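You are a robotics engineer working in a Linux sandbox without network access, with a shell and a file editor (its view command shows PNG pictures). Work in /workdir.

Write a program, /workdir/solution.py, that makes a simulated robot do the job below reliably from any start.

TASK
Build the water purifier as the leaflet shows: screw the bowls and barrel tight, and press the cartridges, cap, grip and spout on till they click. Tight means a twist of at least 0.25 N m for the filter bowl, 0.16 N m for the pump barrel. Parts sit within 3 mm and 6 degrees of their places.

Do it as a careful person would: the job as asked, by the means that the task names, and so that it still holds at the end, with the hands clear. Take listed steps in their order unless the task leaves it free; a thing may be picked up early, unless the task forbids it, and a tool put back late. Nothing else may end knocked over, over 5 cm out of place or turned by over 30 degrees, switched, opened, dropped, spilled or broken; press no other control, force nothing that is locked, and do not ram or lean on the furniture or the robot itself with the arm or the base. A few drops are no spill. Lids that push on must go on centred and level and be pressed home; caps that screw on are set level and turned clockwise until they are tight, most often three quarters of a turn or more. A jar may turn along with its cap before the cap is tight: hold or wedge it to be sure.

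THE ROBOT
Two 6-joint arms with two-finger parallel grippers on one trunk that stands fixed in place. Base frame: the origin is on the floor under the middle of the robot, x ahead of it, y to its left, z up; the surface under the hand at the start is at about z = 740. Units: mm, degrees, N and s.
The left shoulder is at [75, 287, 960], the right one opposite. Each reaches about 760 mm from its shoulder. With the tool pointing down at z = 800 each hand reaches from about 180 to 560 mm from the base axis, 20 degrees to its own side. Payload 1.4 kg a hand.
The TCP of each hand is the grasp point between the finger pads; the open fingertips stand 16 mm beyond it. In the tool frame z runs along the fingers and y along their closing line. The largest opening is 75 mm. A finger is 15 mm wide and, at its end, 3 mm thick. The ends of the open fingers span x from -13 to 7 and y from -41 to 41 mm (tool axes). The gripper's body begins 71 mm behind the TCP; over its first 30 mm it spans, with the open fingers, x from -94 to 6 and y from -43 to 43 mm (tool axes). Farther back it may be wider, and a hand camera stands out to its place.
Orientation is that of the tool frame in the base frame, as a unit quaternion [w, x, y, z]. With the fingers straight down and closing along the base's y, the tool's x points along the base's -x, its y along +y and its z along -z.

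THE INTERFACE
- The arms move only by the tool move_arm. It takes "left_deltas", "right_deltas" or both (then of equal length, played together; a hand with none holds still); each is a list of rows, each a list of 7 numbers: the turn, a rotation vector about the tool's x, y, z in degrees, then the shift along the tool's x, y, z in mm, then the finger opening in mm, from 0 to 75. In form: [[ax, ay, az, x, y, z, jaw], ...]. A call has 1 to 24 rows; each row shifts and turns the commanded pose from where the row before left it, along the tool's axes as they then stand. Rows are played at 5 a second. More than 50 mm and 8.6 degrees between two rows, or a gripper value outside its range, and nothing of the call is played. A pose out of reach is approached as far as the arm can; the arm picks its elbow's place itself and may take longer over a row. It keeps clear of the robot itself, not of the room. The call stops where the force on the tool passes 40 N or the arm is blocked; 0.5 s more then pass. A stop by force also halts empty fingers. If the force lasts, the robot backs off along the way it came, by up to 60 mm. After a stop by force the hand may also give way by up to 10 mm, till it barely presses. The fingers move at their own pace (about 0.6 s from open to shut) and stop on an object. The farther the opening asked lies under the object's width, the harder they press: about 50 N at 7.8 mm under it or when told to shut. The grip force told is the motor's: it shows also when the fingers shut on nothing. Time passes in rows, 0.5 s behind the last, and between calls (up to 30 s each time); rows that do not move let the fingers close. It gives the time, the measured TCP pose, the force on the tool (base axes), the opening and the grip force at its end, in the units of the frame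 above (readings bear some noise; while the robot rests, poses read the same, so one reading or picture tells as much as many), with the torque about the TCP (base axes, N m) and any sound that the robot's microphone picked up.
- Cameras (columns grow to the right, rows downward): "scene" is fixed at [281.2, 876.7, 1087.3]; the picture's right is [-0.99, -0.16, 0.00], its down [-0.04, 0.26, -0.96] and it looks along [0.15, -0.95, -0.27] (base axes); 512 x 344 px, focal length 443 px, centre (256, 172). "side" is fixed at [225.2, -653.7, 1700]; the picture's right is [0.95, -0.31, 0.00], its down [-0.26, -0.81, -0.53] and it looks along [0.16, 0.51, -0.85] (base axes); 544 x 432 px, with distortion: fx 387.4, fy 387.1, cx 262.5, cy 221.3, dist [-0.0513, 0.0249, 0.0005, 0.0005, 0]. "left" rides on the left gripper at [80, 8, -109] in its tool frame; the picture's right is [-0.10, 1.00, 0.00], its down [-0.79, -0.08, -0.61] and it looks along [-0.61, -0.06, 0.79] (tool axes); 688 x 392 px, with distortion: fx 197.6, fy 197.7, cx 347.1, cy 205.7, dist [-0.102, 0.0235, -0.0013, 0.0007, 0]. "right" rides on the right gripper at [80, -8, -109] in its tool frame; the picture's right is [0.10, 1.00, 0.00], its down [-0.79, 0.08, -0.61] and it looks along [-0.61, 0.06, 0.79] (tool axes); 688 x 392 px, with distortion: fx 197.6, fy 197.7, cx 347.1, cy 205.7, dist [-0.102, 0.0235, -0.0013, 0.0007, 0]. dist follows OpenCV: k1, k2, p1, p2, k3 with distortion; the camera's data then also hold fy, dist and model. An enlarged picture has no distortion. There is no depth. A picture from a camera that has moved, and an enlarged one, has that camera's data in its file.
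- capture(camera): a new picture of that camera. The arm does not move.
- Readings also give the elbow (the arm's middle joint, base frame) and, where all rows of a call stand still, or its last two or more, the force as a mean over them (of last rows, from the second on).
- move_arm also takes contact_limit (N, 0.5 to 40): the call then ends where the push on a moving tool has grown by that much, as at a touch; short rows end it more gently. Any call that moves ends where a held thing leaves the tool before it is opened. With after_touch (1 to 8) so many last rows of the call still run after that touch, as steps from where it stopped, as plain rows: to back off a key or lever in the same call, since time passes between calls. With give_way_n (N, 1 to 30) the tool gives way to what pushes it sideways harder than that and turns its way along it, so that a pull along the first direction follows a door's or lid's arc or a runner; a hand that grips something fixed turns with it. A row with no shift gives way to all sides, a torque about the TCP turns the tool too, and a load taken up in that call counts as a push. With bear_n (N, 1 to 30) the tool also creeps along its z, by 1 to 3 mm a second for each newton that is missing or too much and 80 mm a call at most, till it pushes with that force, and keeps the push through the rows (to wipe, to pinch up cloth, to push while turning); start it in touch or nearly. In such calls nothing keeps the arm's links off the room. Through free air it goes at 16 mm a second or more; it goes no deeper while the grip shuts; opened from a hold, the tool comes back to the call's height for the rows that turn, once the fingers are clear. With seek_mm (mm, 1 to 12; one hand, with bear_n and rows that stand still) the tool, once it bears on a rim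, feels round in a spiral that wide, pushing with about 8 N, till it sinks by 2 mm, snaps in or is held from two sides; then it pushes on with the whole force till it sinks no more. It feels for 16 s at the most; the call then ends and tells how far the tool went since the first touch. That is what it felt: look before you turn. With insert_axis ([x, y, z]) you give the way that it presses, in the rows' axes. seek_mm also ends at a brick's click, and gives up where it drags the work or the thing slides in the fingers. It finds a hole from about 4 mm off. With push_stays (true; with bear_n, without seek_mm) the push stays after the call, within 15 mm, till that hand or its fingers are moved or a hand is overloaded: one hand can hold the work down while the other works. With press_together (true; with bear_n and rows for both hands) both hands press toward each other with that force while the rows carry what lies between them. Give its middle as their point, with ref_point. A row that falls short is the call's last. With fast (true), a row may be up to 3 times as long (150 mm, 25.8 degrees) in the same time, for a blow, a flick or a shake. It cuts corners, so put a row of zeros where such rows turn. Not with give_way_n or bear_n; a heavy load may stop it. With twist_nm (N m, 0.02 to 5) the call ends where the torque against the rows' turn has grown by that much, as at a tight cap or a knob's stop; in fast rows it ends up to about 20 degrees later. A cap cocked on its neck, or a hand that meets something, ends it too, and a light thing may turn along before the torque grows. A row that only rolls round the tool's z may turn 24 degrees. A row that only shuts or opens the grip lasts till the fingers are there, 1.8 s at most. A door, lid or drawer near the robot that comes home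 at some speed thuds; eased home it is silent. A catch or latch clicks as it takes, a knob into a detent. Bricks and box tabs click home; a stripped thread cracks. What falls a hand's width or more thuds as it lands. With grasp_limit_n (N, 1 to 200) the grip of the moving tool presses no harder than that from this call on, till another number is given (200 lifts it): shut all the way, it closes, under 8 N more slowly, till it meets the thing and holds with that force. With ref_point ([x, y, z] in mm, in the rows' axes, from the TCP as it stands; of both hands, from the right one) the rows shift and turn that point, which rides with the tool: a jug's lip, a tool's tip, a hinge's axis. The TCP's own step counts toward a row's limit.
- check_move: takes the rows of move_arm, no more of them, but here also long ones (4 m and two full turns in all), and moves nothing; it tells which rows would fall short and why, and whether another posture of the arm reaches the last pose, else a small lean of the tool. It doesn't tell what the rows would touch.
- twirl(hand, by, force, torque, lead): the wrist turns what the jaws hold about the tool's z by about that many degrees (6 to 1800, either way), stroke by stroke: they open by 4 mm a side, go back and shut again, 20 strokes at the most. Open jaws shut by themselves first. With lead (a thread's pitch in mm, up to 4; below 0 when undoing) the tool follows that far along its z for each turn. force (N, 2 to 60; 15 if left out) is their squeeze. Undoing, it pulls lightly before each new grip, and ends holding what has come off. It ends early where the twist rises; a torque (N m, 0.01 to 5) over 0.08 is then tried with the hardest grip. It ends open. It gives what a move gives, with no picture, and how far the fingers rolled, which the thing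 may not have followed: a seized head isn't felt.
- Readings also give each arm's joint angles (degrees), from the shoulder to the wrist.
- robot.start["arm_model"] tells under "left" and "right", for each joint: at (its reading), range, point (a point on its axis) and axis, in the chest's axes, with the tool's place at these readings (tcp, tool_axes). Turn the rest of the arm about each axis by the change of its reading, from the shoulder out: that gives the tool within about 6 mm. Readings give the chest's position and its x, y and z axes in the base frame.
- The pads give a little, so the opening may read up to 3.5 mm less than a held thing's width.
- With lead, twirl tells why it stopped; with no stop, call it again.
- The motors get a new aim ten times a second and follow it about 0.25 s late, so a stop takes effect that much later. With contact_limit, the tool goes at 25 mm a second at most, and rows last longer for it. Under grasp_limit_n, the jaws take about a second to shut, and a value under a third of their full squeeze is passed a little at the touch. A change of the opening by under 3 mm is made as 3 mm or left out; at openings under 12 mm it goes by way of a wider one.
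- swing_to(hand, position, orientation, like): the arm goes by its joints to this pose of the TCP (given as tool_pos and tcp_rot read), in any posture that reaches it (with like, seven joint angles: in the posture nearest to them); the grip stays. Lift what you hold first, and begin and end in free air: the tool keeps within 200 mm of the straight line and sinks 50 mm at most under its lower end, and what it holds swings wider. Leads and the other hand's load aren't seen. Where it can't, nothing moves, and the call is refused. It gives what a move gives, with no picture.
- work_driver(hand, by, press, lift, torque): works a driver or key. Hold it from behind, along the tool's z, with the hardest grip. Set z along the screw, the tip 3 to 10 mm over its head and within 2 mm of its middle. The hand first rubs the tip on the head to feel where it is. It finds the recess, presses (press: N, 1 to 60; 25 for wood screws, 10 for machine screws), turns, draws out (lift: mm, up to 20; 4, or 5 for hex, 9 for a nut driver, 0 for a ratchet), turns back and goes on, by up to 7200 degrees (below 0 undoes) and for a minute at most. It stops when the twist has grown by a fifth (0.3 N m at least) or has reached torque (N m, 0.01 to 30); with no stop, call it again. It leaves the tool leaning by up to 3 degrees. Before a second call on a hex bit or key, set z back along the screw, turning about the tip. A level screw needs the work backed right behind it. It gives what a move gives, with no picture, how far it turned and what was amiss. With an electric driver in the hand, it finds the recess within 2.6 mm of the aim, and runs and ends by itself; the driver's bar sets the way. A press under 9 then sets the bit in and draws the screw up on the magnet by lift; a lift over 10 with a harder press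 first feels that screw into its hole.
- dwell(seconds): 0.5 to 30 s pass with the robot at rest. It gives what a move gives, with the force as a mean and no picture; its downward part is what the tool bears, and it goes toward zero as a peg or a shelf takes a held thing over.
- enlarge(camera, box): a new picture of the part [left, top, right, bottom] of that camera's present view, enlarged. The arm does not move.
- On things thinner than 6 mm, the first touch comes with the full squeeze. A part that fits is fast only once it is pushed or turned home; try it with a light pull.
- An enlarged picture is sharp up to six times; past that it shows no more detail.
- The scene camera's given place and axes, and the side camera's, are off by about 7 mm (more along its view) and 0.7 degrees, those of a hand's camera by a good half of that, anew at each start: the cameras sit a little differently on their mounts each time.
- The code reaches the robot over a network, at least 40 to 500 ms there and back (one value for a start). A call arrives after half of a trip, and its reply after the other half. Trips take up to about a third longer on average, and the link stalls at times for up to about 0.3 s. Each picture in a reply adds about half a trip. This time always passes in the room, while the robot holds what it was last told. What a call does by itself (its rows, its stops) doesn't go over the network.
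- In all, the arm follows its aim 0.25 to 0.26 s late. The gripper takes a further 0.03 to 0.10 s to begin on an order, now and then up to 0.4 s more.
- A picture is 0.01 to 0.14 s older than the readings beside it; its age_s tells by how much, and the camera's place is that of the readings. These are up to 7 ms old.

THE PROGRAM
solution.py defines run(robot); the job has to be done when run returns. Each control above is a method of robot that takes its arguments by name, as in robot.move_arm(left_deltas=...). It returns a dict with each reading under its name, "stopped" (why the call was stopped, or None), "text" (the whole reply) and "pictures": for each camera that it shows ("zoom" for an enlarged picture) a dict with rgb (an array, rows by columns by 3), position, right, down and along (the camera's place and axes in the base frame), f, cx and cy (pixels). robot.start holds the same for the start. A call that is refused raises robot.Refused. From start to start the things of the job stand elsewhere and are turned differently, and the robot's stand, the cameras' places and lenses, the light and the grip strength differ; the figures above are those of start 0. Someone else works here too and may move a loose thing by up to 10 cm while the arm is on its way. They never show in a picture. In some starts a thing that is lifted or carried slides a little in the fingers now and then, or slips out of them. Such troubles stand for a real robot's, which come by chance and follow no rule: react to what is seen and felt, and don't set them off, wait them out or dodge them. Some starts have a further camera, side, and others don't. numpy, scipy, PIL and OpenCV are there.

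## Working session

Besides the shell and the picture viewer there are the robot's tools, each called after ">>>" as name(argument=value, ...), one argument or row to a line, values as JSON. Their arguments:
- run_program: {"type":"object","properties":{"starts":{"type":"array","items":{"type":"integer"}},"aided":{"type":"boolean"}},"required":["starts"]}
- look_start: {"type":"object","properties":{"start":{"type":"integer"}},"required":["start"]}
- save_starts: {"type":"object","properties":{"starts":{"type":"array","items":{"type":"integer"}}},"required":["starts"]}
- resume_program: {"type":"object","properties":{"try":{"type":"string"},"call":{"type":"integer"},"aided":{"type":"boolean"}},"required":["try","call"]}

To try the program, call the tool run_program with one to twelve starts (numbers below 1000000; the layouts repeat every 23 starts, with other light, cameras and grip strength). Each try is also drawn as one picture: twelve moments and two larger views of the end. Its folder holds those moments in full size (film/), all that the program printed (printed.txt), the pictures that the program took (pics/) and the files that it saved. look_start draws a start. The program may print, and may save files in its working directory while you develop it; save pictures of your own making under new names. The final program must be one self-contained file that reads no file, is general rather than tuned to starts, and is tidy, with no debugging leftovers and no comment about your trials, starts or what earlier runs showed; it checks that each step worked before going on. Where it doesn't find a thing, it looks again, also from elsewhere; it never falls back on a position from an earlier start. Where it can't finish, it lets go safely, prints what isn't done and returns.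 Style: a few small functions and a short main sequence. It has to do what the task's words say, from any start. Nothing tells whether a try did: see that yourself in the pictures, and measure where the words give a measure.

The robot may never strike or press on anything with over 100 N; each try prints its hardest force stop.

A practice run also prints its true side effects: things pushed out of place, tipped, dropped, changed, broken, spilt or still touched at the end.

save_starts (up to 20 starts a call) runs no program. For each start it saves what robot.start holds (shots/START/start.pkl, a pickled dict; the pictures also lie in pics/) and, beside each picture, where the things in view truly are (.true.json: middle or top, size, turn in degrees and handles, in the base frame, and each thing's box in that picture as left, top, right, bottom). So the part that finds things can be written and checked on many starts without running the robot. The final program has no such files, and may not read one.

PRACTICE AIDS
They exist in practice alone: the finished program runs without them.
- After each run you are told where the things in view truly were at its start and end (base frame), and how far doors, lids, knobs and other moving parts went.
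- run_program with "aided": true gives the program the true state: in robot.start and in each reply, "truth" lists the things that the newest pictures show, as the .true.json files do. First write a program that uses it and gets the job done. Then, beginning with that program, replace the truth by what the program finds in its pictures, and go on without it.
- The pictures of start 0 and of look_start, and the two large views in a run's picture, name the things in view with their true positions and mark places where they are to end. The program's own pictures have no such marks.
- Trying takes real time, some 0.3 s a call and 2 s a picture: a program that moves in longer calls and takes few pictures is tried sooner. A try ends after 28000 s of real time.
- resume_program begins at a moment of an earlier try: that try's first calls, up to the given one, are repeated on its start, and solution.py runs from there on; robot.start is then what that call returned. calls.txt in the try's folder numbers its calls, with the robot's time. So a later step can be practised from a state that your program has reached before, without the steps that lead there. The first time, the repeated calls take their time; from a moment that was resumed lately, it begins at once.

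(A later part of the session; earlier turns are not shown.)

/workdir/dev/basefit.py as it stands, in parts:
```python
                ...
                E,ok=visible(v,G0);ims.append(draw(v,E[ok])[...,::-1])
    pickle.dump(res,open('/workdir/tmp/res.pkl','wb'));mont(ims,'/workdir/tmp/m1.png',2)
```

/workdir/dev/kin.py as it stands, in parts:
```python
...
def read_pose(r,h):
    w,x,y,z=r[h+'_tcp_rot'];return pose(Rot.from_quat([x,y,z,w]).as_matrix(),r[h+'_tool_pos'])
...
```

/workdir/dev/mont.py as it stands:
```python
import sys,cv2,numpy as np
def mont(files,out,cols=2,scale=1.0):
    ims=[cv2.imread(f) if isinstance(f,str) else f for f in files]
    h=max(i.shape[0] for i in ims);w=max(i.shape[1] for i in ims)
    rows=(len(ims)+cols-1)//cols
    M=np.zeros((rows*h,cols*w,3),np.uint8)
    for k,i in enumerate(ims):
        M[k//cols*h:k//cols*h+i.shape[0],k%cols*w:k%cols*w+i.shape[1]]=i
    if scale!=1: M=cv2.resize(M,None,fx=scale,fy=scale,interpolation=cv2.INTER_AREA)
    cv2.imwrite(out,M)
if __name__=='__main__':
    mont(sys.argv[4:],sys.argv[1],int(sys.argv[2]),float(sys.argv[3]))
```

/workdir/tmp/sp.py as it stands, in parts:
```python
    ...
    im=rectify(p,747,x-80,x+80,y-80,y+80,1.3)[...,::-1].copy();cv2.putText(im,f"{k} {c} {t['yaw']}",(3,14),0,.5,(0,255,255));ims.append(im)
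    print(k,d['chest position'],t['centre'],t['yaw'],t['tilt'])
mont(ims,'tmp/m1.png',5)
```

```bash
mkdir -p /workdir/src; cd /workdir/src; cat > a_head.py <<'E'
"""Builds the water purifier with two soft arms and their hand cameras.

All poses are 4x4 matrices in mm, in the frame of the purifier's base: the origin lies on the table under
its middle, y points to its pump end and z up. A part's own z runs from its lower end to its upper end.
"""
import cv2
import numpy as np
from numpy.linalg import inv, norm
from scipy.optimize import least_squares
from scipy.spatial.transform import Rotation


class Failed(Exception):
    """A step did not work."""


# ---------------------------------------------------------------- geometry

X, Y, Z = np.eye(3)


def unit(v):
    return v / (norm(v, axis=-1, keepdims=True) + 1e-12)


def rot(axis, degrees):
    """Turn(s) about the axis x, y or z."""
    a = np.radians(degrees)
    T = np.tile(np.eye(4), np.shape(a) + (1, 1))
    i, j = {'x': (1, 2), 'y': (2, 0), 'z': (0, 1)}[axis]
    T[..., i, i] = T[..., j, j] = np.cos(a)
    T[..., j, i], T[..., i, j] = np.sin(a), -np.sin(a)
    return T


def shift(x=0, y=0, z=0):
    p = np.stack(np.broadcast_arrays(x, y, z), -1)
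    T = np.tile(np.eye(4), p.shape[:-1] + (1, 1))
    T[..., :3, 3] = p
    return T


def frame(rotation, position):
    T = shift(*position)
    T[:3, :3] = rotation.as_matrix()
    return T


def apply(T, points):
    return np.asarray(points, float) @ np.swapaxes(T[..., :3, :3], -1, -2) + (T[:3, 3] if T.ndim == 2 else T[..., None, :3, 3])


def twist(w, centre=np.zeros(3)):
    """The motion that turns by the rotation vector w[:3] about the centre and shifts by w[3:]."""
    R = Rotation.from_rotvec(w[:3], degrees=True)
    return frame(R, centre - R.apply(centre) + w[3:])


def untwist(T, centre=np.zeros(3)):
    return np.r_[Rotation.from_matrix(T[:3, :3]).as_rotvec(degrees=True), apply(T, centre) - centre]


def angle(a, b):
    return np.degrees(np.arccos(np.clip((unit(a) * unit(b)).sum(-1), -1, 1)))


def azimuth(v):
    return np.degrees(np.arctan2(v[..., 1], v[..., 0]))


def wrap(degrees):
    return (degrees + 180) % 360 - 180


E
cat > b_shapes.py <<'E'
# ---------------------------------------------------------------- shapes

# A material: the change of colour that is met on leaving its outline (zero: any change), and its brightness.
ANY = (0, 0, 0)
PAINT, BLUE, RED = ((1.5, 0, -1.1), 2), ((.8, 0, -.8), 3), ((-.8, .8, 0), 3)
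BRASS, WHITE, BLACK = ((-.6, -.3, .8), 5), ((-.33, -.33, -.33), 8), ((.33, .33, .33), 1)
GREY, STEEL, WOOD = (ANY, 4), (ANY, 7), (ANY, 4)


def circle(n):
    a = np.arange(n) * 2 * np.pi / n
    return np.c_[np.cos(a), np.sin(a), 0 * a]


def between(a, b, spacing):
    n = max(int(norm(np.subtract(b, a)) / spacing), 1)
    return a + (np.arange(n)[:, None] + .5) / n * np.subtract(b, a)


def edge_rows(points, along, outward, change):
    """Edge samples: each row holds a point, the edge's direction, its outer side and the change of colour."""
    return np.hstack(np.broadcast_arrays(*np.atleast_2d(points, along, outward, change))).astype(float)


def hull(planes):
    """A convex solid: its planes (outward normal, offset), filled up to a common number."""
    planes = np.array(planes, float)
    return np.resize(planes / norm(planes[:, :3], axis=1, keepdims=True), (14, 4))


class Cylinder:
    def __init__(self, radius, z0, z1, material, place=np.eye(4), ends=(1, 1), bore=0):
        """ends: 0 where the rim doesn't show, 1 for a free end, or the material that goes on beyond it."""
        self.radius, self.z, self.material, self.place, self.ends, self.bore = radius, (z0, z1), material, place, ends, bore
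        self.solid = hull(np.r_[np.c_[circle(12), [-.97 * radius] * 12], [[*Z, -z1], [*-Z, z0]]]) @ inv(place)
        ring = circle(max(int(radius * .8), 4)) * radius
        levels = np.linspace(z0, z1, int((z1 - z0) / 9) + 2)
        self.skin = apply(place, np.vstack([ring + z * Z for z in levels] + [ring / 2 + z * Z for z in self.z]))

    def edges(self, eye):
        eye, r, (change, brightness) = apply(inv(self.place), eye), self.radius, self.material
        half = np.degrees(np.arccos(min(r / norm(eye[:2]), 1)))
        rows = [edge_rows(between(r * side + self.z[0] * Z, r * side + self.z[1] * Z, 4), Z, side, change)
                for side in rot('z', azimuth(eye) + np.array([-half, half]))[:, :3, 0]]
        for z, out, end in zip(self.z, (-Z, Z), self.ends):
            side = circle(int(10 + 1.4 * r))
            rim, along = r * side + z * Z, np.cross(Z, side)
            side_seen, face_seen = ((eye - rim) * side).sum(1) > 0, (eye - rim) @ out > 0
            if end == 1:
                rows.append(edge_rows(rim, along, side + out, change)[side_seen != face_seen])
                rows.append(edge_rows(rim, along, side - out, ANY)[side_seen & face_seen])
            elif end:
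                rows.append(edge_rows(rim, along, out, np.sign(end[1] - brightness) * np.ones(3) / 3)[side_seen])
        if self.bore:
            side = circle(int(10 + 1.4 * abs(self.bore)))
            z, out = (self.z[1], Z) if self.bore > 0 else (self.z[0], -Z)
            if (eye - z * Z) @ out > 0:
                rows.append(edge_rows(abs(self.bore) * side + z * Z, np.cross(Z, side), side, ANY))
        return moved_edges(self.place, np.vstack(rows))


class Box:
    def __init__(self, low, high, material, bevel=0.):
        self.low, self.high, self.material, self.bevel = np.array(low, float), np.array(high, float), material, bevel
        self.solid = hull(np.r_[np.c_[np.eye(3), .6 * bevel - self.high], np.c_[-np.eye(3), self.low + .6 * bevel]])
        axes = [np.linspace(a, b, int((b - a) / 9) + 2) for a, b in zip(low, high)]
        grid = np.stack(np.meshgrid(*axes), -1).reshape(-1, 3)
        self.skin = grid[((grid == self.high) | (grid == self.low) & (Z == 0)).any(1)]

    def edges(self, eye):
        middle, half, rows = (self.low + self.high) / 2, (self.high - self.low) / 2 - self.bevel, []
        for n, m, along in [(s * n, t * m, np.cross(n, m)) for n, m in ((X, Y), (X, Z), (Y, Z)) for s in (-1, 1) for t in (-1, 1)]:
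            corner = middle + (n + m) * half
            a, b = (eye - corner) @ n, (eye - corner) @ m
            if a * b < 0:
                out = unit(abs(b) * n + abs(a) * m)
                points = between(corner - along * half, corner + along * half, 6) + self.bevel * out
                rows.append(edge_rows(points, along, out, self.material[0]))
        return np.vstack(rows)


def moved_edges(T, rows):
    R = T[:3, :3].T
    return np.c_[rows[:, :3] @ R + T[:3, 3], rows[:, 3:6] @ R, rows[:, 6:9] @ R, rows[:, 9:]]


def hidden(points, eye, solids):
    """Which points the solids hide from the eye."""
    a = solids[..., :3] @ points.T + solids[..., 3:] + .4
    b = solids[..., :3] @ eye[:, None] + solids[..., 3:] + .4
    crossing = a / (a - b + 1e-12)
    enters = np.where(a > 0, np.where(b < 0, crossing, 9), 0).max(1)
    leaves = np.where((a <= 0) & (b > 0), crossing, 1).min(1)
    return (enters < leaves).any(0)


class Shape:
    """A rigid thing made of cylinders and boxes."""

    def __init__(self, *pieces):
        self.pieces = pieces
        self.solids = np.array([p.solid for p in pieces])
        self.skin = np.vstack([p.skin for p in pieces])
        self.middle = (self.skin.min(0) + self.skin.max(0)) / 2

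    def edges(self, pose, view):
        """The edges that the view can see of the thing at that pose."""
        eye = apply(inv(pose), view.pose[:3, 3])
        rows = np.vstack([p.edges(eye) for p in self.pieces])
        rows = moved_edges(pose, rows[~hidden(rows[:, :3], eye, self.solids)])
        return rows[view.sees(rows[:, :3])]


PUMP, SEDIMENT, CARBON, OUT = (shift(0, y, 26) for y in (105, 25, -60, -125))
BASE = Shape(
    Box((-36, -145, 0), (36, 145, 26), PAINT, bevel=2), Box((-12, 145, 0), (12, 167, 3), BLUE), Box((-12, -167, 0), (12, -145, 3), BLUE),
    Cylinder(10.9, 0, 10, BRASS, PUMP, (1, 0)), Cylinder(9.5, 10, 14, BRASS, PUMP, (0, 1)), Cylinder(12, 0, 18, BRASS, OUT, bore=6),
    *[piece for boss in (SEDIMENT, CARBON) for piece in (
        Cylinder(20.5, 0, 12, WHITE, boss, (0, 0)), Cylinder(19, 12, 18, WHITE, boss, (0, 1)), Cylinder(4.8, 18, 28.3, WHITE, boss, (0, 1)))])


def hand_solids(gap):
    """The hand in the tool frame: fingers, body, wrist and camera."""
    fingers = [hull([(0, -s, 0, gap / 2), (0, s, .356, -gap / 2 - 8.2), (1, 0, 0, -7), (0, 0, 1, -16), (0, 0, -1, -60),
                     (-54, 0, 57, -1074), (-1, 0, 0, -101), (0, s, 0, -gap / 2 - 26)]) for s in (-1, 1)]
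    return np.r_[fingers, HAND.solids]


HAND = Shape(Box((-101, -43, -85), (6, 43, -48), GREY), Cylinder(32, -200, -85, GREY, shift(x=-44)),
             Box((-15, -14, -132), (75, 14, -114), GREY), Box((70, -22, -137), (105, 22, -103), GREY))


E
cat > c_view.py <<'E'
# ---------------------------------------------------------------- pictures

class View:
    """A picture without distortion, the pose of its camera and the solids that stand in its way."""

    def __init__(self, picture, pose, screens):
        self.rgb, self.pose, self.screens = picture['rgb'], pose, screens
        self.f, self.centre = picture['f'], np.array([picture['cx'], picture['cy']]) - .5
        self.image = cv2.GaussianBlur(np.sqrt(self.rgb.astype(np.float32) + 4), (0, 0), .7)

    def local(self, points):
        return (points - self.pose[:3, 3]) @ self.pose[:3, :3]

    def project(self, points):
        p = self.local(points)
        return self.centre + self.f * p[..., :2] / np.maximum(p[..., 2:], 1)

    def sees(self, points):
        pixels = self.project(points)
        inside = ((pixels > 3) & (pixels < np.array(self.rgb.shape[1::-1]) - 4)).all(-1)
        return inside & ~hidden(self.local(points), np.zeros(3), self.screens)

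    def normals(self, edges):
        """Where the edges lie in the picture, and their outward directions there."""
        pixels = self.project(edges[:, :3])
        normal = unit(self.project(edges[:, :3] + .1 * edges[:, 3:6]) - pixels) @ [[0, 1], [-1, 0]]
        outward = self.project(edges[:, :3] + .1 * edges[:, 6:9]) - pixels
        return pixels, normal * np.where((outward * normal).sum(1) < 0, -1, 1)[:, None]


def sample(image, pixels):
    p = pixels.astype(np.float32).reshape(len(pixels), -1, 2)
    values = cv2.remap(image, p[..., 0], p[..., 1], cv2.INTER_LINEAR, borderMode=cv2.BORDER_REPLICATE)
    return values.reshape(pixels.shape[:-1] + image.shape[2:])


def contrast(steps, change):
    """How strong the colour steps are, and how strong in the way that is expected."""
    grey = steps.mean(-1, keepdims=True)
    strength = np.sqrt(grey[..., 0] ** 2 + 4 * ((steps - grey) ** 2).mean(-1))
    return strength, np.where(change.any(-1), np.maximum((steps * change).sum(-1), 0), .7 * strength)


def nearest_edges(view, edges, reach):
    """For each edge sample: the way (px) to the picture's edge, the trust in it and the direction."""
    pixels, normal = view.normals(edges)
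    k = np.arange(-int(2 * reach) - 3, int(2 * reach) + 4)
    across = pixels[:, None] + k[:, None] * normal[:, None]
    along = 1.5 * normal[:, None] @ [[0, 1], [-1, 0]]
    colours = sum(sample(view.image, across + s * along) for s in (-1, 0, 1)) / 3
    strength, fitting = contrast(colours[:, 2:] - colours[:, :-2], edges[:, None, 9:])
    before, here, after, fitting, k = strength[:, :-2], strength[:, 1:-1], strength[:, 2:], fitting[:, 1:-1], k[2:-2]
    merit = np.where((here >= before) & (here > after), fitting / (fitting + .6), 0) * np.exp(-.5 * (k / reach) ** 2)
    best = np.arange(len(edges)), merit.argmax(1)
    way = k[best[1]] + np.clip((before - after) / (2 * (before - 2 * here + after) - 1e-6), -.5, .5)[best]
    return way, (merit[best] > 0) * fitting[best] ** 2 / (fitting[best] ** 2 + .09), normal


def fit(shape, pose, views, spread, reach=6):
    """Moves the pose till the shape's edges lie on those of the pictures. Gives it and the share of edges met.

    spread: how far it may be expected to turn (degrees) and shift (mm), about and along the world's axes.
    """
    prior, start, met = np.diag(1 / np.square(spread, dtype=float)), pose, 0
    for reach in np.repeat(np.geomspace(reach, 1.3, 5), 2):
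        centre, rows = apply(pose, shape.middle), []
        for view in views:
            edges = shape.edges(pose, view)
            if len(edges):
                way, trust, normal = nearest_edges(view, edges, reach)
                p = view.local(edges[:, :3])
                pull = view.f / p[:, 2:] * np.c_[normal, -(normal * p[:, :2]).sum(1) / p[:, 2]] @ view.pose[:3, :3].T
                rows.append(np.c_[np.radians(np.cross(edges[:, :3] - centre, pull)), pull, way, trust])
        if sum(map(len, rows)) < 12:
            return start, 0
        rows, step = np.vstack(rows), np.zeros(6)
        J, way, trust = rows[:, :6], rows[:, 6], rows[:, 7]
        back = prior @ untwist(start @ inv(pose), centre)
        for _ in range(4):
            weight = trust / (1 + (2 * (way - J @ step) / reach) ** 2) ** 2 / reach
            step = np.linalg.solve(J.T * weight @ J + prior, J.T * weight @ way + back)
        pose, met = twist(step, centre) @ pose, np.mean(trust * (abs(way - J @ step) < 1.3))
    return pose, met


def search(shape, poses, view, span, count=3):
    """Slides each of the poses over the table by up to span mm; gives those that meet the most edges."""
    pixel = norm(apply(poses[0], shape.middle) - view.pose[:3, 3]) / view.f
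    step = max(span / 30, 2 * pixel, 1.5)
    blur = cv2.GaussianBlur(view.image, (0, 0), .5 * step / pixel)
    slopes = [cv2.Sobel(blur, cv2.CV_32F, i, 1 - i) * (step / pixel / 5) for i in (1, 0)]
    offsets = np.stack(np.meshgrid(*[np.arange(-span, span + 1, step)] * 2, [0]), -1).reshape(-1, 3)
    found = []
    for pose in poses:
        edges = shape.edges(pose, view.unbounded())
        edges = edges[::len(edges) // 70 + 1]
        normal = view.normals(edges)[1].astype(np.float32)[:, None, :, None]
        pixels = view.project(edges[:, None, :3] + offsets)
        gx, gy = (sample(s, pixels) for s in slopes)
        fitting = contrast(gx * normal[:, :, 0] + gy * normal[:, :, 1], edges[:, None, 9:].astype(np.float32))[1]
        askew = contrast(gx * normal[:, :, 1] - gy * normal[:, :, 0], np.zeros(3))[0]
        fitting = np.maximum(fitting - askew, 0) * view.covers(pixels)
        merit = (fitting / (fitting + .4)).mean(0)
        found.append((merit.max(), shift(*offsets[merit.argmax()]) @ pose))
    return [pose for _, pose in sorted(found, key=lambda f: -f[0])[:count]]


E
python3 - <<'E'
import re
s=open('/workdir/src/c_view.py').read()
s=s.replace('''    def sees(self, points):
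        pixels = self.project(points)
        inside = ((pixels > 3) & (pixels < np.array(self.rgb.shape[1::-1]) - 4)).all(-1)
        return inside & ~hidden(self.local(points), np.zeros(3), self.screens)
''','''    def covers(self, pixels):
        return ((pixels > 3) & (pixels < np.array(self.rgb.shape[1::-1]) - 4)).all(-1)

    def sees(self, points):
        return self.covers(self.project(points)) & ~hidden(self.local(points), np.zeros(3), self.screens)
''').replace('''            edges = shape.edges(pose, view)
''','''            edges = shape.edges(pose, view.pose[:3, 3])
            edges = edges[view.sees(edges[:, :3])]
''').replace('shape.edges(pose, view.unbounded())','shape.edges(pose, view.pose[:3, 3])')
open('/workdir/src/c_view.py','w').write(s)
s=open('/workdir/src/b_shapes.py').read()
s=s.replace('''    def edges(self, pose, view):
        """The edges that the view can see of the thing at that pose."""
        eye = apply(inv(pose), view.pose[:3, 3])
''','''    def edges(self, pose, eye):
        """The edges that the thing shows to the eye at that pose."""
        eye = apply(inv(pose), eye)
''').replace('''        rows = moved_edges(pose, rows[~hidden(rows[:, :3], eye, self.solids)])
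        return rows[view.sees(rows[:, :3])]
''','''        return moved_edges(pose, rows[~hidden(rows[:, :3], eye, self.solids)])
''').replace("return np.hstack(np.broadcast_arrays(*np.atleast_2d(points, along, outward, change))).astype(float)","return np.hstack(np.broadcast_arrays(points, along, outward, change))")
open('/workdir/src/b_shapes.py','w').write(s)
E
cat > /workdir/dev/build.sh <<'E'
#!/bin/sh
cat /workdir/src/[a-z]_*.py > /workdir/dev/core.py
E
chmod +x /workdir/dev/build.sh; cd /workdir; dev/build.sh
cat > dev/dbg.py <<'E'
from core import *
import pickle,time
from mont import mont
np.set_printoptions(precision=2,suppress=True,linewidth=170)
def pic_pose(p): return frame(Rotation.from_matrix(np.array([p['right'],p['down'],p['along']]).T),p['position'])
def draw(v,shape,pose,col=(255,255,0),im=None):
    im=v.rgb.copy() if im is None else im
    E=shape.edges(pose,v.pose[:3,3]);E=E[v.sees(E[:,:3])]
    for u in v.project(E[:,:3]): cv2.circle(im,(int(u[0]*16),int(u[1]*16)),12,col,-1,cv2.LINE_AA,4)
    return im
def show(ims,cols=2,scale=1.,out='/workdir/tmp/m1.png'): mont([i[...,::-1] for i in ims],out,cols,scale)
E
cat > tmp/t1.py <<'E'
import sys; sys.path.insert(0,'/workdir/dev')
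from dbg import *
import kin
dd=pickle.load(open('tmp/dd2.pkl','rb'));ims=[];rng=np.random.default_rng(0)
for s in (0,1,5,10):
    B,log=pickle.load(open(f'runs/006_start{s}/log.pkl','rb'));O,D,x=dd[s];out=[];t0=time.time()
    for e,d in zip(log,D):
        T=pic_pose(e['zoom']);tool=kin.read_pose(e['r'],e['h'])
        v=View(e['zoom'],inv(O)@T,hand_solids(75)@inv(tool)@T)
        true=v.pose@inv(d['v'])
        c=search(BASE,rot('z',np.arange(-9,10,3)),v,70)
        P,m=max((fit(BASE,p,[v],[4,4,4,30,30,20],12) for p in c),key=lambda f:f[1])
        er=untwist(inv(true)@P);out.append(np.r_[m,er])
        if m<.55 or abs(er).max()>1.5: print(s,d['i'],round(m,2),er,untwist(true))
        if d['i']==3: ims.append(draw(v,BASE,P))
    print(s,np.median(out,0),np.median(np.abs(out),0),(time.time()-t0)/32)
show(ims)
E
python3 tmp/t1.py
```

```text
0 0 0 [ 2.46 -1.21  2.53  8.22 -0.47 -7.01] [-2.49  1.15  0.47 -1.08 -6.29  7.15]
0 1 0 [ 2.21 -1.72  2.71  2.75  1.15 -1.63] [-2.26  1.66  0.29 -7.36 -8.09  1.75]
0 2 0 [ 2.61 -1.76 -0.05  0.87  1.16 -4.43] [ -2.61   1.76   0.05  -7.73 -10.3    4.5 ]
0 3 0 [ 2.32 -1.21  0.65  2.75  0.32 -3.58] [ -2.32   1.21  -0.65  -7.34 -11.81   3.64]
0 4 0 [ 2.29 -0.86  3.56  7.91 -1.98 -8.  ] [ -2.31   0.8   -0.56  -5.44 -11.62   8.02]
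0 5 0 [ 2.45 -0.93  0.99  6.75  2.4  -7.05] [-2.45  0.93 -0.99 -4.34 -6.64  7.25]
0 6 0 [  2.5   -0.32   0.46  14.42 -58.85 -14.65] [-2.5   0.32 -0.46 -4.53 -5.78 12.15]
0 7 0 [ 2.59 -0.95  0.65  6.8  -1.48 -8.42] [ -2.59   0.95  -0.65  -6.64 -12.07   8.45]
0 8 0 [ 2.27 -1.48  3.13  4.23  0.1  -2.83] [-2.31  1.42 -0.13 -6.49 -9.31  2.93]
0 9 0 [ 2.46 -1.67 -0.15  3.98 -3.43 -2.76] [-2.46  1.67  0.15 -8.58 -8.13  2.73]
0 10 0 [ 2.28 -1.34  3.51  3.54 -0.35 -2.97] [-2.31  1.28 -0.51 -5.8  -8.83  3.03]
0 11 0 [ 2.12 -1.36  0.84  0.63  1.13 -1.06] [ -2.12   1.36  -0.84  -9.95 -12.75   1.11]
0 12 0 [ 2.22 -0.75  0.99  5.98 -2.26 -7.16] [-2.22  0.75 -0.99 -5.84 -9.03  7.14]
0 13 0 [ 2.11 -1.53  3.64  2.93 -1.31 -1.93] [ -2.15   1.47  -0.64  -7.54 -10.26   1.96]
0 14 0 [ 2.48 -1.29  2.2   6.69  0.06 -8.87] [-2.52  1.23  0.79 -1.83 -9.09  9.01]
0 15 0 [ 2.29 -1.46  2.82  3.07 -1.3  -3.28] [-2.32  1.39  0.18 -5.33 -7.91  3.3 ]
0 16 0 [-0.09 -2.45 -0.69 -0.66 -1.21  6.48] [ 0.09  2.45  0.69 -6.64 -5.77 -6.5 ]
0 17 0 [  0.55  -1.43   1.65 -17.08 -12.6   12.23] [ -0.59   1.41   1.35   0.14   1.2  -12.78]
0 18 0 [  0.84  -1.39   1.93 -18.8   -1.69  11.29] [ -0.87   1.36   1.07   2.16  -2.8  -11.76]
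0 19 0 [  1.25  -2.     1.99 -22.63   4.87  15.71] [ -1.3    1.97   1.01  -3.5   -7.17 -16.37]
0 20 0 [  0.52  -2.47   2.26 -12.82   1.69  12.19] [ -0.59   2.46   0.74  -8.69  -8.66 -12.72]
0 21 0 [ 0.06 -1.81  1.67 -8.17 -0.64  9.5 ] [-0.1   1.8   1.33 -6.15 -1.52 -9.76]
0 22 0 [ -0.1   -2.31   2.07 -14.59  -6.79  13.2 ] [  0.04   2.31   0.93 -11.73  -2.3  -13.77]
0 23 0 [ 0.11 -2.   -1.07 -2.33 -4.25  5.61] [-0.11  2.    1.07 -7.28 -5.05 -5.69]
0 24 0 [-0.52 -1.32 -0.8  -7.3  -9.26  8.37] [ 0.52  1.32  0.8  -4.69  2.44 -8.45]
0 25 0 [  1.48  -1.75   2.07 -16.93  10.33  12.14] [ -1.53   1.71   0.93   0.4   -8.06 -12.36]
0 26 0 [ 1.12 -2.17  2.42 -7.9   3.08  8.45] [ -1.18   2.14   0.58  -1.72 -12.51  -8.67]
0 27 0 [-0.74 -1.97 -1.14 -0.55 -1.34  3.33] [  0.74   1.97   1.14 -11.26   1.39  -3.33]
0 28 0 [ -0.09  -1.13  -1.1   -9.28 -10.08  10.79] [  0.09   1.13   1.1   -5.13   1.13 -10.95]
0 29 0 [ 0.13 -2.21 -0.65 -4.64 -5.01  8.24] [-0.13  2.21  0.65 -7.41 -6.63 -8.42]
0 30 0 [  1.19  -1.68   2.05 -19.87  -7.43  11.58] [ -1.23   1.65   0.95   0.74  -6.5  -12.31]
0 31 0 [ 0.12 -1.85 -0.75 -5.91 -3.66  8.  ] [-0.12  1.85  0.75 -3.73 -5.61 -8.19]
0 [ 0.    1.8  -1.51  1.66  0.04 -1.3   1.14] [0.   1.8  1.51 1.66 6.72 1.84 8.  ] 0.4574224576354027
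1 0 0 [  1.99   3.45   0.83   3.41   2.94 -10.24] [ -1.9   -3.5    2.17   5.41 -14.41  10.11]
1 1 0 [  4.28   2.99   6.97  16.76   6.35 -17.35] [ -4.03  -3.31   2.03   3.47 -24.42  16.79]
1 2 0 [ 0.4   3.52 -1.73  4.4  -4.2  -8.93] [-0.4  -3.52  1.73 11.27 -7.55  8.61]
1 3 0 [  2.1    3.55   3.93  17.71 -13.69 -23.38] [ -1.91  -3.66   2.06  10.69 -11.89  21.73]
1 4 0 [  0.84   2.5   -2.18   6.35 -12.02 -11.08] [-0.84 -2.5   2.18 11.39  0.25 10.61]
1 5 0 [  3.24   2.97  -2.22  60.17 -39.21 -27.23] [ -3.24  -2.97   2.22   2.39 -13.12  21.85]
1 6 0 [  1.05   1.82  -2.11  10.69 -12.8  -13.99] [-1.05 -1.82  2.11  9.41  0.97 13.4 ]
1 7 0 [  1.98   2.83 -11.23  45.79 -24.91 -17.87] [-2.2  -2.66  2.23  1.51 -8.95 14.77]
1 8 0 [ -0.13   1.94  -1.8    6.07 -14.82  -8.13] [ 0.13 -1.94  1.8   4.86  7.6   7.94]
1 9 0 [  0.69   2.16   1.33  11.8  -16.85 -14.12] [-0.63 -2.18  1.67  5.86  0.31 13.47]
1 10 0 [  2.51   2.42  -5.32  -0.66   4.19 -15.12] [ -2.57  -2.36   2.32   0.19 -10.49  15.31]
1 11 0 [  2.4    2.96   3.49   8.12   4.36 -10.44] [ -2.24  -3.08   2.51   3.18 -13.65  10.16]
1 12 0 [  3.08   2.9    0.8   17.52 -11.21 -16.94] [ -3.01  -2.98   2.19   2.2  -16.63  15.4 ]
1 13 0 [  2.2    2.62   0.66   7.21   2.05 -13.41] [ -2.13  -2.68   2.34   6.25 -13.53  13.13]
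1 14 0 [  3.41   2.35   6.44  15.43   5.89 -13.12] [ -3.21  -2.61   2.56  -4.09 -12.86  12.74]
1 15 0 [  1.1    2.59  -2.07  15.45 -21.45 -15.82] [-1.1  -2.59  2.07 11.09 -4.51 14.68]
1 16 0 [ 0.69 -0.96  0.3  -2.2  -4.16  5.96] [-0.69  0.96 -0.3  -7.21 -9.93 -6.05]
1 17 0 [ 0.41 -1.26 -0.14 -4.38 -4.89  5.94] [-0.41  1.26  0.14 -9.77 -2.14 -6.07]
1 18 0 [  0.91  -1.     0.44 -13.46   4.28   8.75] [-0.91  1.   -0.44 -5.4  -6.86 -8.91]
1 19 0 [ 0.95 -0.85  0.14 -5.62 -0.47  5.75] [-0.95  0.85 -0.14 -8.46 -8.98 -5.84]
1 20 0 [ 0.94 -0.36  0.32 -3.98 -0.02  4.48] [ -0.94   0.36  -0.32  -7.71 -11.74  -4.5 ]
1 21 0 [ 0.5  -1.26 -0.03 -8.87  0.52  7.77] [-0.5   1.26  0.03 -7.64 -0.58 -7.96]
1 22 0 [  0.96  -1.26   2.93 -11.33  -4.96   9.7 ] [ -0.99   1.23   0.07 -12.22  -9.2  -10.02]
1 23 0 [ 0.62 -0.88  0.13 -5.69 -8.11  8.88] [ -0.62   0.88  -0.13  -8.42 -10.67  -9.05]
1 24 0 [ 0.89 -1.4   0.1  -1.14  0.17  5.02] [ -0.89   1.4   -0.1  -10.65  -4.92  -5.05]
1 25 0 [ 0.52 -1.68 -0.39 -1.1  -1.87  2.84] [ -0.52   1.68   0.39 -15.33  -2.81  -2.89]
1 26 0 [ 0.34 -0.71 -0.13 -1.9  -6.23  6.53] [ -0.34   0.71   0.13  -5.19 -10.13  -6.59]
1 27 0 [ 0.48 -1.24  0.11 -8.09 -9.64 10.06] [ -0.48   1.24  -0.11  -8.45  -4.47 -10.31]
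1 28 0 [  0.99  -1.03   3.27 -19.14   0.31   9.5 ] [-1.02  1.01 -0.27 -6.7  -7.57 -9.83]
1 29 0 [  0.65  -0.68   0.28 -11.99  -2.48   9.01] [ -0.65   0.68  -0.28   0.23 -11.68  -9.18]
1 30 0 [ 0.92 -0.6   0.27 -3.88 -0.35  4.73] [-0.92  0.6  -0.27 -7.84 -9.08 -4.78]
1 31 0 [  0.36  -0.95  -0.17  -3.85 -11.69   7.39] [-0.36  0.95  0.17 -5.64 -7.01 -7.53]
1 [ 0.    0.93  0.73  0.14 -0.88 -4.18 -2.64] [0.   0.93 1.75 0.82 7.65 4.93 9.6 ] 0.4287695363163948
5 0 0 [ 0.34 -0.63  0.42 -2.9   1.18  3.3 ] [-0.36  0.62  2.58  5.25  1.26 -3.32]
5 1 0 [ 0.95 -0.26  0.66 -0.8   0.81  1.17] [-0.96  0.24  2.34  7.83  1.54 -1.16]
5 2 0 [ 0.8  -0.4   0.81 -2.66  1.05  3.6 ] [-0.81  0.37  2.19  0.34  1.34 -3.6 ]
5 3 0 [ 0.98  4.51  1.22 -2.35 -4.27 -4.14] [-0.86 -4.53  1.78  4.22 -7.27  4.24]
5 4 0 [ 0.91 -0.5   0.31 -3.88  1.17  3.51] [-0.92  0.47  2.69 -3.09  1.29 -3.53]
5 5 0 [ 1.28 -1.44  0.95  1.34  0.9  -0.17] [-1.32  1.4   2.05  3.37 -5.61  0.22]
5 6 0 [ 1.16 -0.29  0.81 -0.75  0.39  1.07] [-1.17  0.26  2.19  7.76 -0.39 -1.07]
5 7 0 [ 1.22 -1.56  1.26 -5.79  5.17  5.36] [-1.26  1.53  1.74 -3.53 -5.11 -5.4 ]
5 8 0 [ 1.63 -0.58  0.73 -4.7   2.49  3.44] [-1.64  0.54  2.26 -2.23 -4.74 -3.41]
5 9 0 [ 0.51 -0.68  0.75 -1.4   4.11  2.1 ] [-0.53  0.67  2.25  1.54 -4.07 -2.08]
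5 10 0 [ 1.37 -0.44  0.38 -2.33  2.71  2.43] [-1.39  0.41  2.62  2.43 -2.66 -2.38]
5 11 0 [ 1.13 -0.17  0.58 -0.89  0.67  1.28] [-1.13  0.14  2.42  3.25  1.67 -1.27]
5 12 0 [ 1.68  0.05  0.71  0.29  0.19 -0.59] [-1.68 -0.1   2.29  9.05 -2.51  0.6 ]
5 13 0 [ 2.07 -0.63  1.06  1.09  2.7   1.82] [-2.08  0.58  1.94  1.32 -7.46 -1.71]
5 14 0 [ 1.58 -0.76  0.9  -1.46  1.61  1.55] [-1.6   0.72  2.1   1.5  -6.26 -1.52]
5 15 0 [ 1.71 -1.69  1.46 -4.24  8.25  2.44] [-1.75  1.65  1.54  2.06 -5.87 -2.31]
5 16 0 [ 0.9   4.08  1.16 -0.6   2.07 -2.89] [-0.79 -4.1   1.84 14.45  0.32  2.96]
5 17 0 [ 2.15  4.82  1.46 -1.43  4.98 -0.24] [-2.02 -4.87  1.54 10.86 -4.93  0.54]
5 18 0 [ 1.5   4.5   0.94  4.51 11.72 -8.24] [-1.38 -4.53  2.06 11.59  2.31  8.16]
5 19 0 [ 1.62  4.93  1.89  4.35  4.42 -8.01] [-1.49 -4.97  1.11 16.05  0.37  7.72]
5 20 0 [  1.35   4.16   1.29  11.04  10.92 -13.72] [-1.24 -4.2   1.71 13.97  3.03 13.12]
5 21 0 [ 0.81  4.12  0.9  -2.94  1.26 -1.54] [-0.7  -4.14  2.1  12.19  1.2   1.77]
5 22 0 [ 0.9   4.02  0.98  0.37  2.64 -5.36] [-0.79 -4.04  2.02 13.35  2.08  5.36]
5 23 0 [ 1.03  3.24  0.33  1.52  2.76 -2.8 ] [-0.95 -3.26  2.67  5.45  1.88  2.76]
5 24 0 [  0.45   3.8   -1.17  21.33  -4.66 -17.43] [-0.45 -3.8   1.17 12.47  6.68 15.94]
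5 25 0 [ 0.45  3.97  0.39 -1.78  1.6  -0.6 ] [-0.35 -3.98  2.6  11.14  3.15  0.73]
5 26 0 [  1.63   4.12  -0.31  41.39   8.44 -20.71] [-1.63 -4.12  0.31 13.27 -3.46 17.91]
5 27 0 [ 0.84  3.03  0.81  3.96  1.7  -7.64] [-0.76 -3.05  2.19 12.04  5.24  7.44]
5 28 0 [ 2.49  4.27  5.06  4.83 14.43 -7.36] [-2.26 -4.4   0.93 11.17 -4.88  7.55]
5 29 0 [ 0.81  4.08  0.59 -1.    0.52 -3.95] [-0.71 -4.1   2.41 14.74  4.23  4.02]
5 30 0 [  0.26   2.7    4.98  22.67 -10.04 -18.58] [-0.12 -2.71  1.02  4.3   9.66 17.46]
5 31 0 [ 0.35  3.43  0.58 -0.58 -0.31 -3.5 ] [-0.26 -3.44  2.41  9.69  5.01  3.52]
5 [ 0.    1.08  2.87  0.81 -0.78  1.66 -0.59] [0.   1.08 2.87 0.86 2.34 2.57 3.37] 0.41126950830221176
10 0 0 [  4.52   2.1   -1.04  14.49  -0.49 -25.76] [ -4.52  -2.1    1.04  10.22 -28.1   25.1 ]
10 1 0 [  3.13   2.76  -0.31  16.59 -46.9  -25.27] [ -3.13  -2.76   0.31  10.02 -21.9   21.84]
10 2 0 [  4.75   2.16   4.96  21.16   4.22 -19.74] [ -4.62  -2.4    1.04   8.42 -26.37  19.13]
10 3 0 [  3.84   2.66  -1.3    7.59  -0.48 -19.16] [ -3.84  -2.66   1.3   10.18 -19.43  18.72]
10 4 0 [  4.86   2.25   2.21  24.33   4.27 -27.15] [ -4.8   -2.37   0.78   7.27 -25.69  26.4 ]
10 5 0 [  4.61   2.22   1.98  26.     0.38 -29.93] [ -4.55  -2.34   1.02  10.12 -24.18  28.8 ]
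10 6 0 [  3.76   2.69   1.54  14.93 -13.5  -21.81] [ -3.69  -2.79   1.45  21.03 -22.87  20.15]
10 7 0 [  4.62   1.83   5.6   25.26   7.08 -25.16] [ -4.52  -2.06   0.39   4.22 -28.63  24.72]
10 8 0 [  4.79   2.22   8.43  40.86 -24.62 -27.91] [ -4.6   -2.59   0.56   4.38 -25.03  23.99]
10 9 0 [  4.44   1.84   5.33  25.82  -4.3  -22.51] [ -4.34  -2.07   0.66   1.33 -27.02  21.19]
10 10 0 [  4.05   2.43   1.79  15.18  -6.21 -26.22] [ -3.98  -2.53   1.21  13.88 -22.67  25.04]
10 11 0 [  3.73   2.9   -1.12   8.13  -0.48 -20.61] [ -3.73  -2.9    1.12  11.82 -19.36  20.11]
10 12 0 [  5.06   2.04  -4.05  15.14   3.13 -24.27] [ -5.11  -1.91   1.05   5.1  -26.93  23.95]
10 13 0 [  5.12   1.21   8.17  20.48   6.94 -17.42] [ -5.    -1.61   0.83   2.46 -31.38  17.39]
10 14 0 [  4.87   2.11   5.08  60.73 -40.79 -32.43] [ -4.75  -2.36   0.91   7.39 -23.08  26.43]
10 15 0 [  3.89   1.95  -0.75   3.17 -19.8  -25.71] [ -3.89  -1.95   0.75   5.04 -25.22  24.18]
10 16 0 [ 0.27 -1.81 -0.11 -4.61 -2.46  5.79] [-0.27  1.81  0.11 -9.58 -2.22 -5.95]
10 17 0 [ 0.21 -1.57 -0.13  0.27  0.31  0.48] [-0.21  1.57  0.13 -7.28 -2.65 -0.47]
10 18 0 [ 0.56 -1.76  0.11  1.59 -0.91 -1.31] [-0.56  1.76 -0.11 -3.88 -6.07  1.35]
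10 19 0 [ 0.36 -1.9   0.07 -8.94 -5.86  8.9 ] [-0.36  1.9  -0.07 -7.69 -5.88 -9.23]
10 20 0 [ 0.47 -1.7  -0.18 -8.86 -3.92  8.49] [-0.47  1.7   0.18 -7.74 -5.46 -8.79]
10 21 0 [  0.51  -1.31  -0.15 -12.98   5.7    7.63] [-0.51  1.31  0.15 -3.51 -3.4  -7.88]
10 22 0 [ 0.08 -1.78 -0.05 -6.98 -5.49  7.53] [-0.08  1.78  0.05 -7.26 -3.85 -7.75]
10 23 0 [ 0.17 -1.7  -0.25  0.68 -0.66  0.63] [-0.17  1.7   0.25 -7.71 -1.68 -0.61]
10 24 0 [ 0.2  -1.74 -0.23  0.23 -0.06  1.77] [-0.2   1.74  0.23 -7.28 -2.28 -1.77]
10 25 0 [ 0.14 -1.67  0.02 -2.32 -2.32  2.95] [-0.14  1.67 -0.02 -9.44 -2.36 -3.02]
10 26 0 [ 0.54 -1.42  0.09 -6.29  1.04  5.85] [-0.54  1.42 -0.09 -5.52 -5.77 -5.99]
10 27 0 [ 0.18 -1.58  0.05  1.7   1.39 -1.34] [-0.18  1.58 -0.05 -6.33 -3.72  1.39]
10 28 0 [  0.22  -1.76   0.19 -16.94  -2.11  10.68] [ -0.22   1.76  -0.19  -4.39  -4.98 -11.21]
10 29 0 [ 0.11 -1.58  0.06 -2.24 -2.92  2.96] [-0.11  1.58 -0.06 -7.17 -4.09 -3.02]
10 30 0 [ -0.06  -1.82   0.08 -12.28  -4.83   8.04] [ 0.06  1.82 -0.08 -6.64 -2.18 -8.42]
10 31 0 [-0.16 -1.57 -0.37 -2.29 -3.42  4.86] [ 0.16  1.57  0.37 -9.53  1.11 -4.91]
10 [ 0.    1.84 -0.05  0.05  2.44 -1.51 -9.38] [ 0.    1.84  1.82  0.34 10.61  3.67 14.05] 0.4180185869336128
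```

View /workdir/tmp/m1.png

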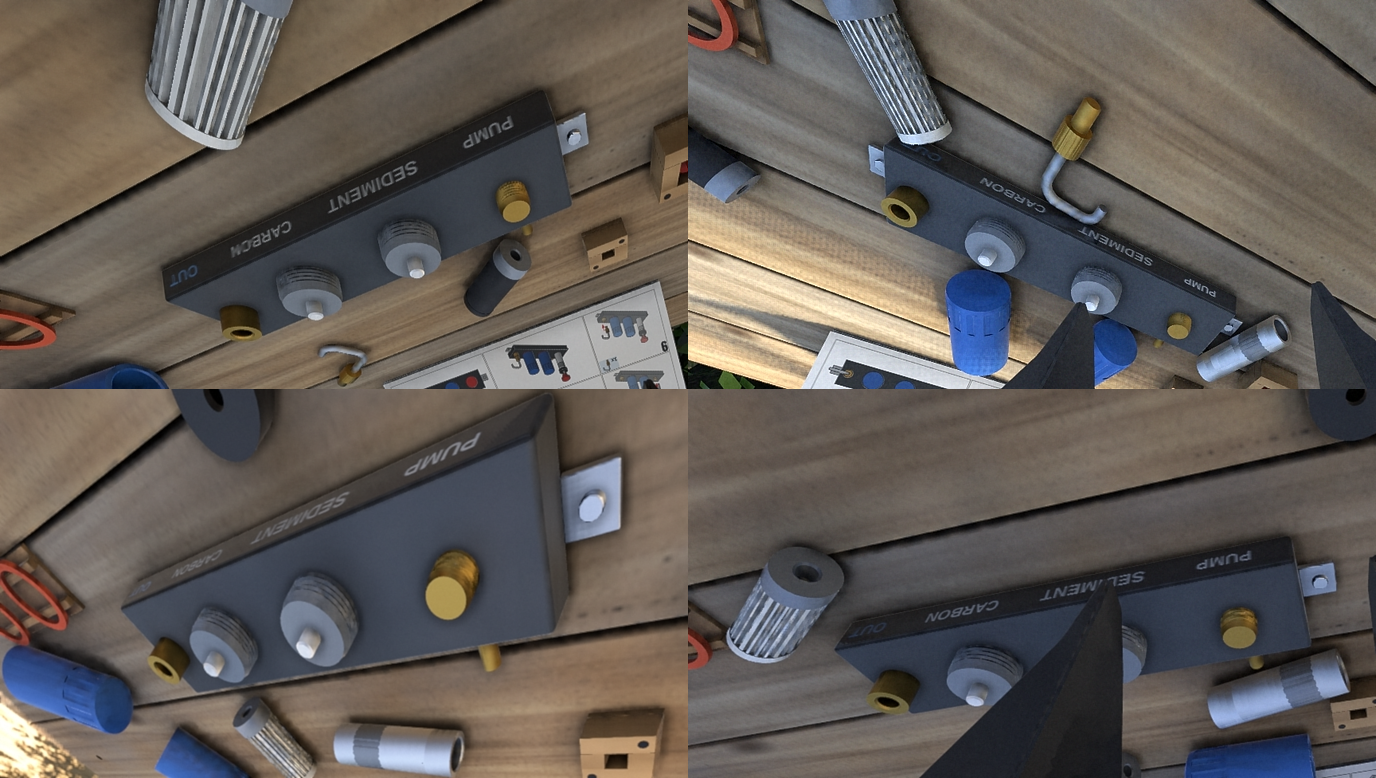

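```bash
cd /workdir; sed -i 's/hand_solids(75)@inv/hand_solids(75)[:3]@inv/; s/if m<.55 or abs(er).max()>1.5: print(s,d\[.i.\],round(m,2),er,untwist(true))/if (m<.45 or abs(er).max()>1.5) and len(bad)<14: bad.append(1);print(s,d["i"],round(m,2),er)/; s/ims=\[\];/ims=[];bad=[];/' tmp/t1.py; python3 tmp/t1.py
```

```text
0 0 0.65 [-0.06 -4.79 -0.03  4.13 -0.07 -0.14]
0 6 0.48 [ -2.01  -1.85  -1.91  16.52 -38.36 -18.44]
0 9 0.76 [-1.29 -1.47 -0.7   4.07 -6.19 -7.46]
0 [ 0.8   0.05 -0.07  0.02  0.46  0.03 -0.63] [0.8  0.07 0.09 0.05 0.46 0.15 0.63] 0.6334416195750237
1 4 0.68 [-0.93 -1.51 -0.62  4.26 -6.05 -7.01]
1 7 0.37 [ -3.16   0.29  -5.3   24.91 -17.34 -19.92]
1 15 0.62 [-0.62 -4.96 -1.02  8.03 -4.79 -4.79]
1 [ 0.73  0.1  -0.19  0.04  0.39  0.14 -0.53] [0.73 0.11 0.2  0.06 0.39 0.18 0.53] 0.61924759298563
5 3 0.72 [-0.11  6.08  0.   -4.2  -2.42 -2.49]
5 [ 0.78  0.07 -0.03  0.04  0.37  0.17 -0.62] [0.78 0.08 0.12 0.07 0.38 0.24 0.62] 0.6032151207327843
10 0 0.28 [  1.13  -5.83   0.05  14.88  -2.53 -15.11]
10 1 0.43 [ -0.83  -2.9   -0.38  16.38 -37.53 -23.19]
10 3 0.35 [  3.22  -1.07   0.6    8.46   0.58 -12.43]
10 4 0.26 [  6.34  -5.45   6.29  21.94   3.83 -17.66]
10 5 0.3 [  4.95  -5.69   4.18  19.43   1.56 -17.47]
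10 8 0.3 [  0.96   7.94   0.79  28.68 -17.04 -19.19]
10 10 0.35 [  3.12  -1.76   3.26   8.97 -16.36  -8.58]
10 [ 0.74  0.12 -0.22  0.04  0.63  0.13 -0.73] [0.74 0.17 0.24 0.06 0.63 0.27 0.73] 0.6438371613621712
```

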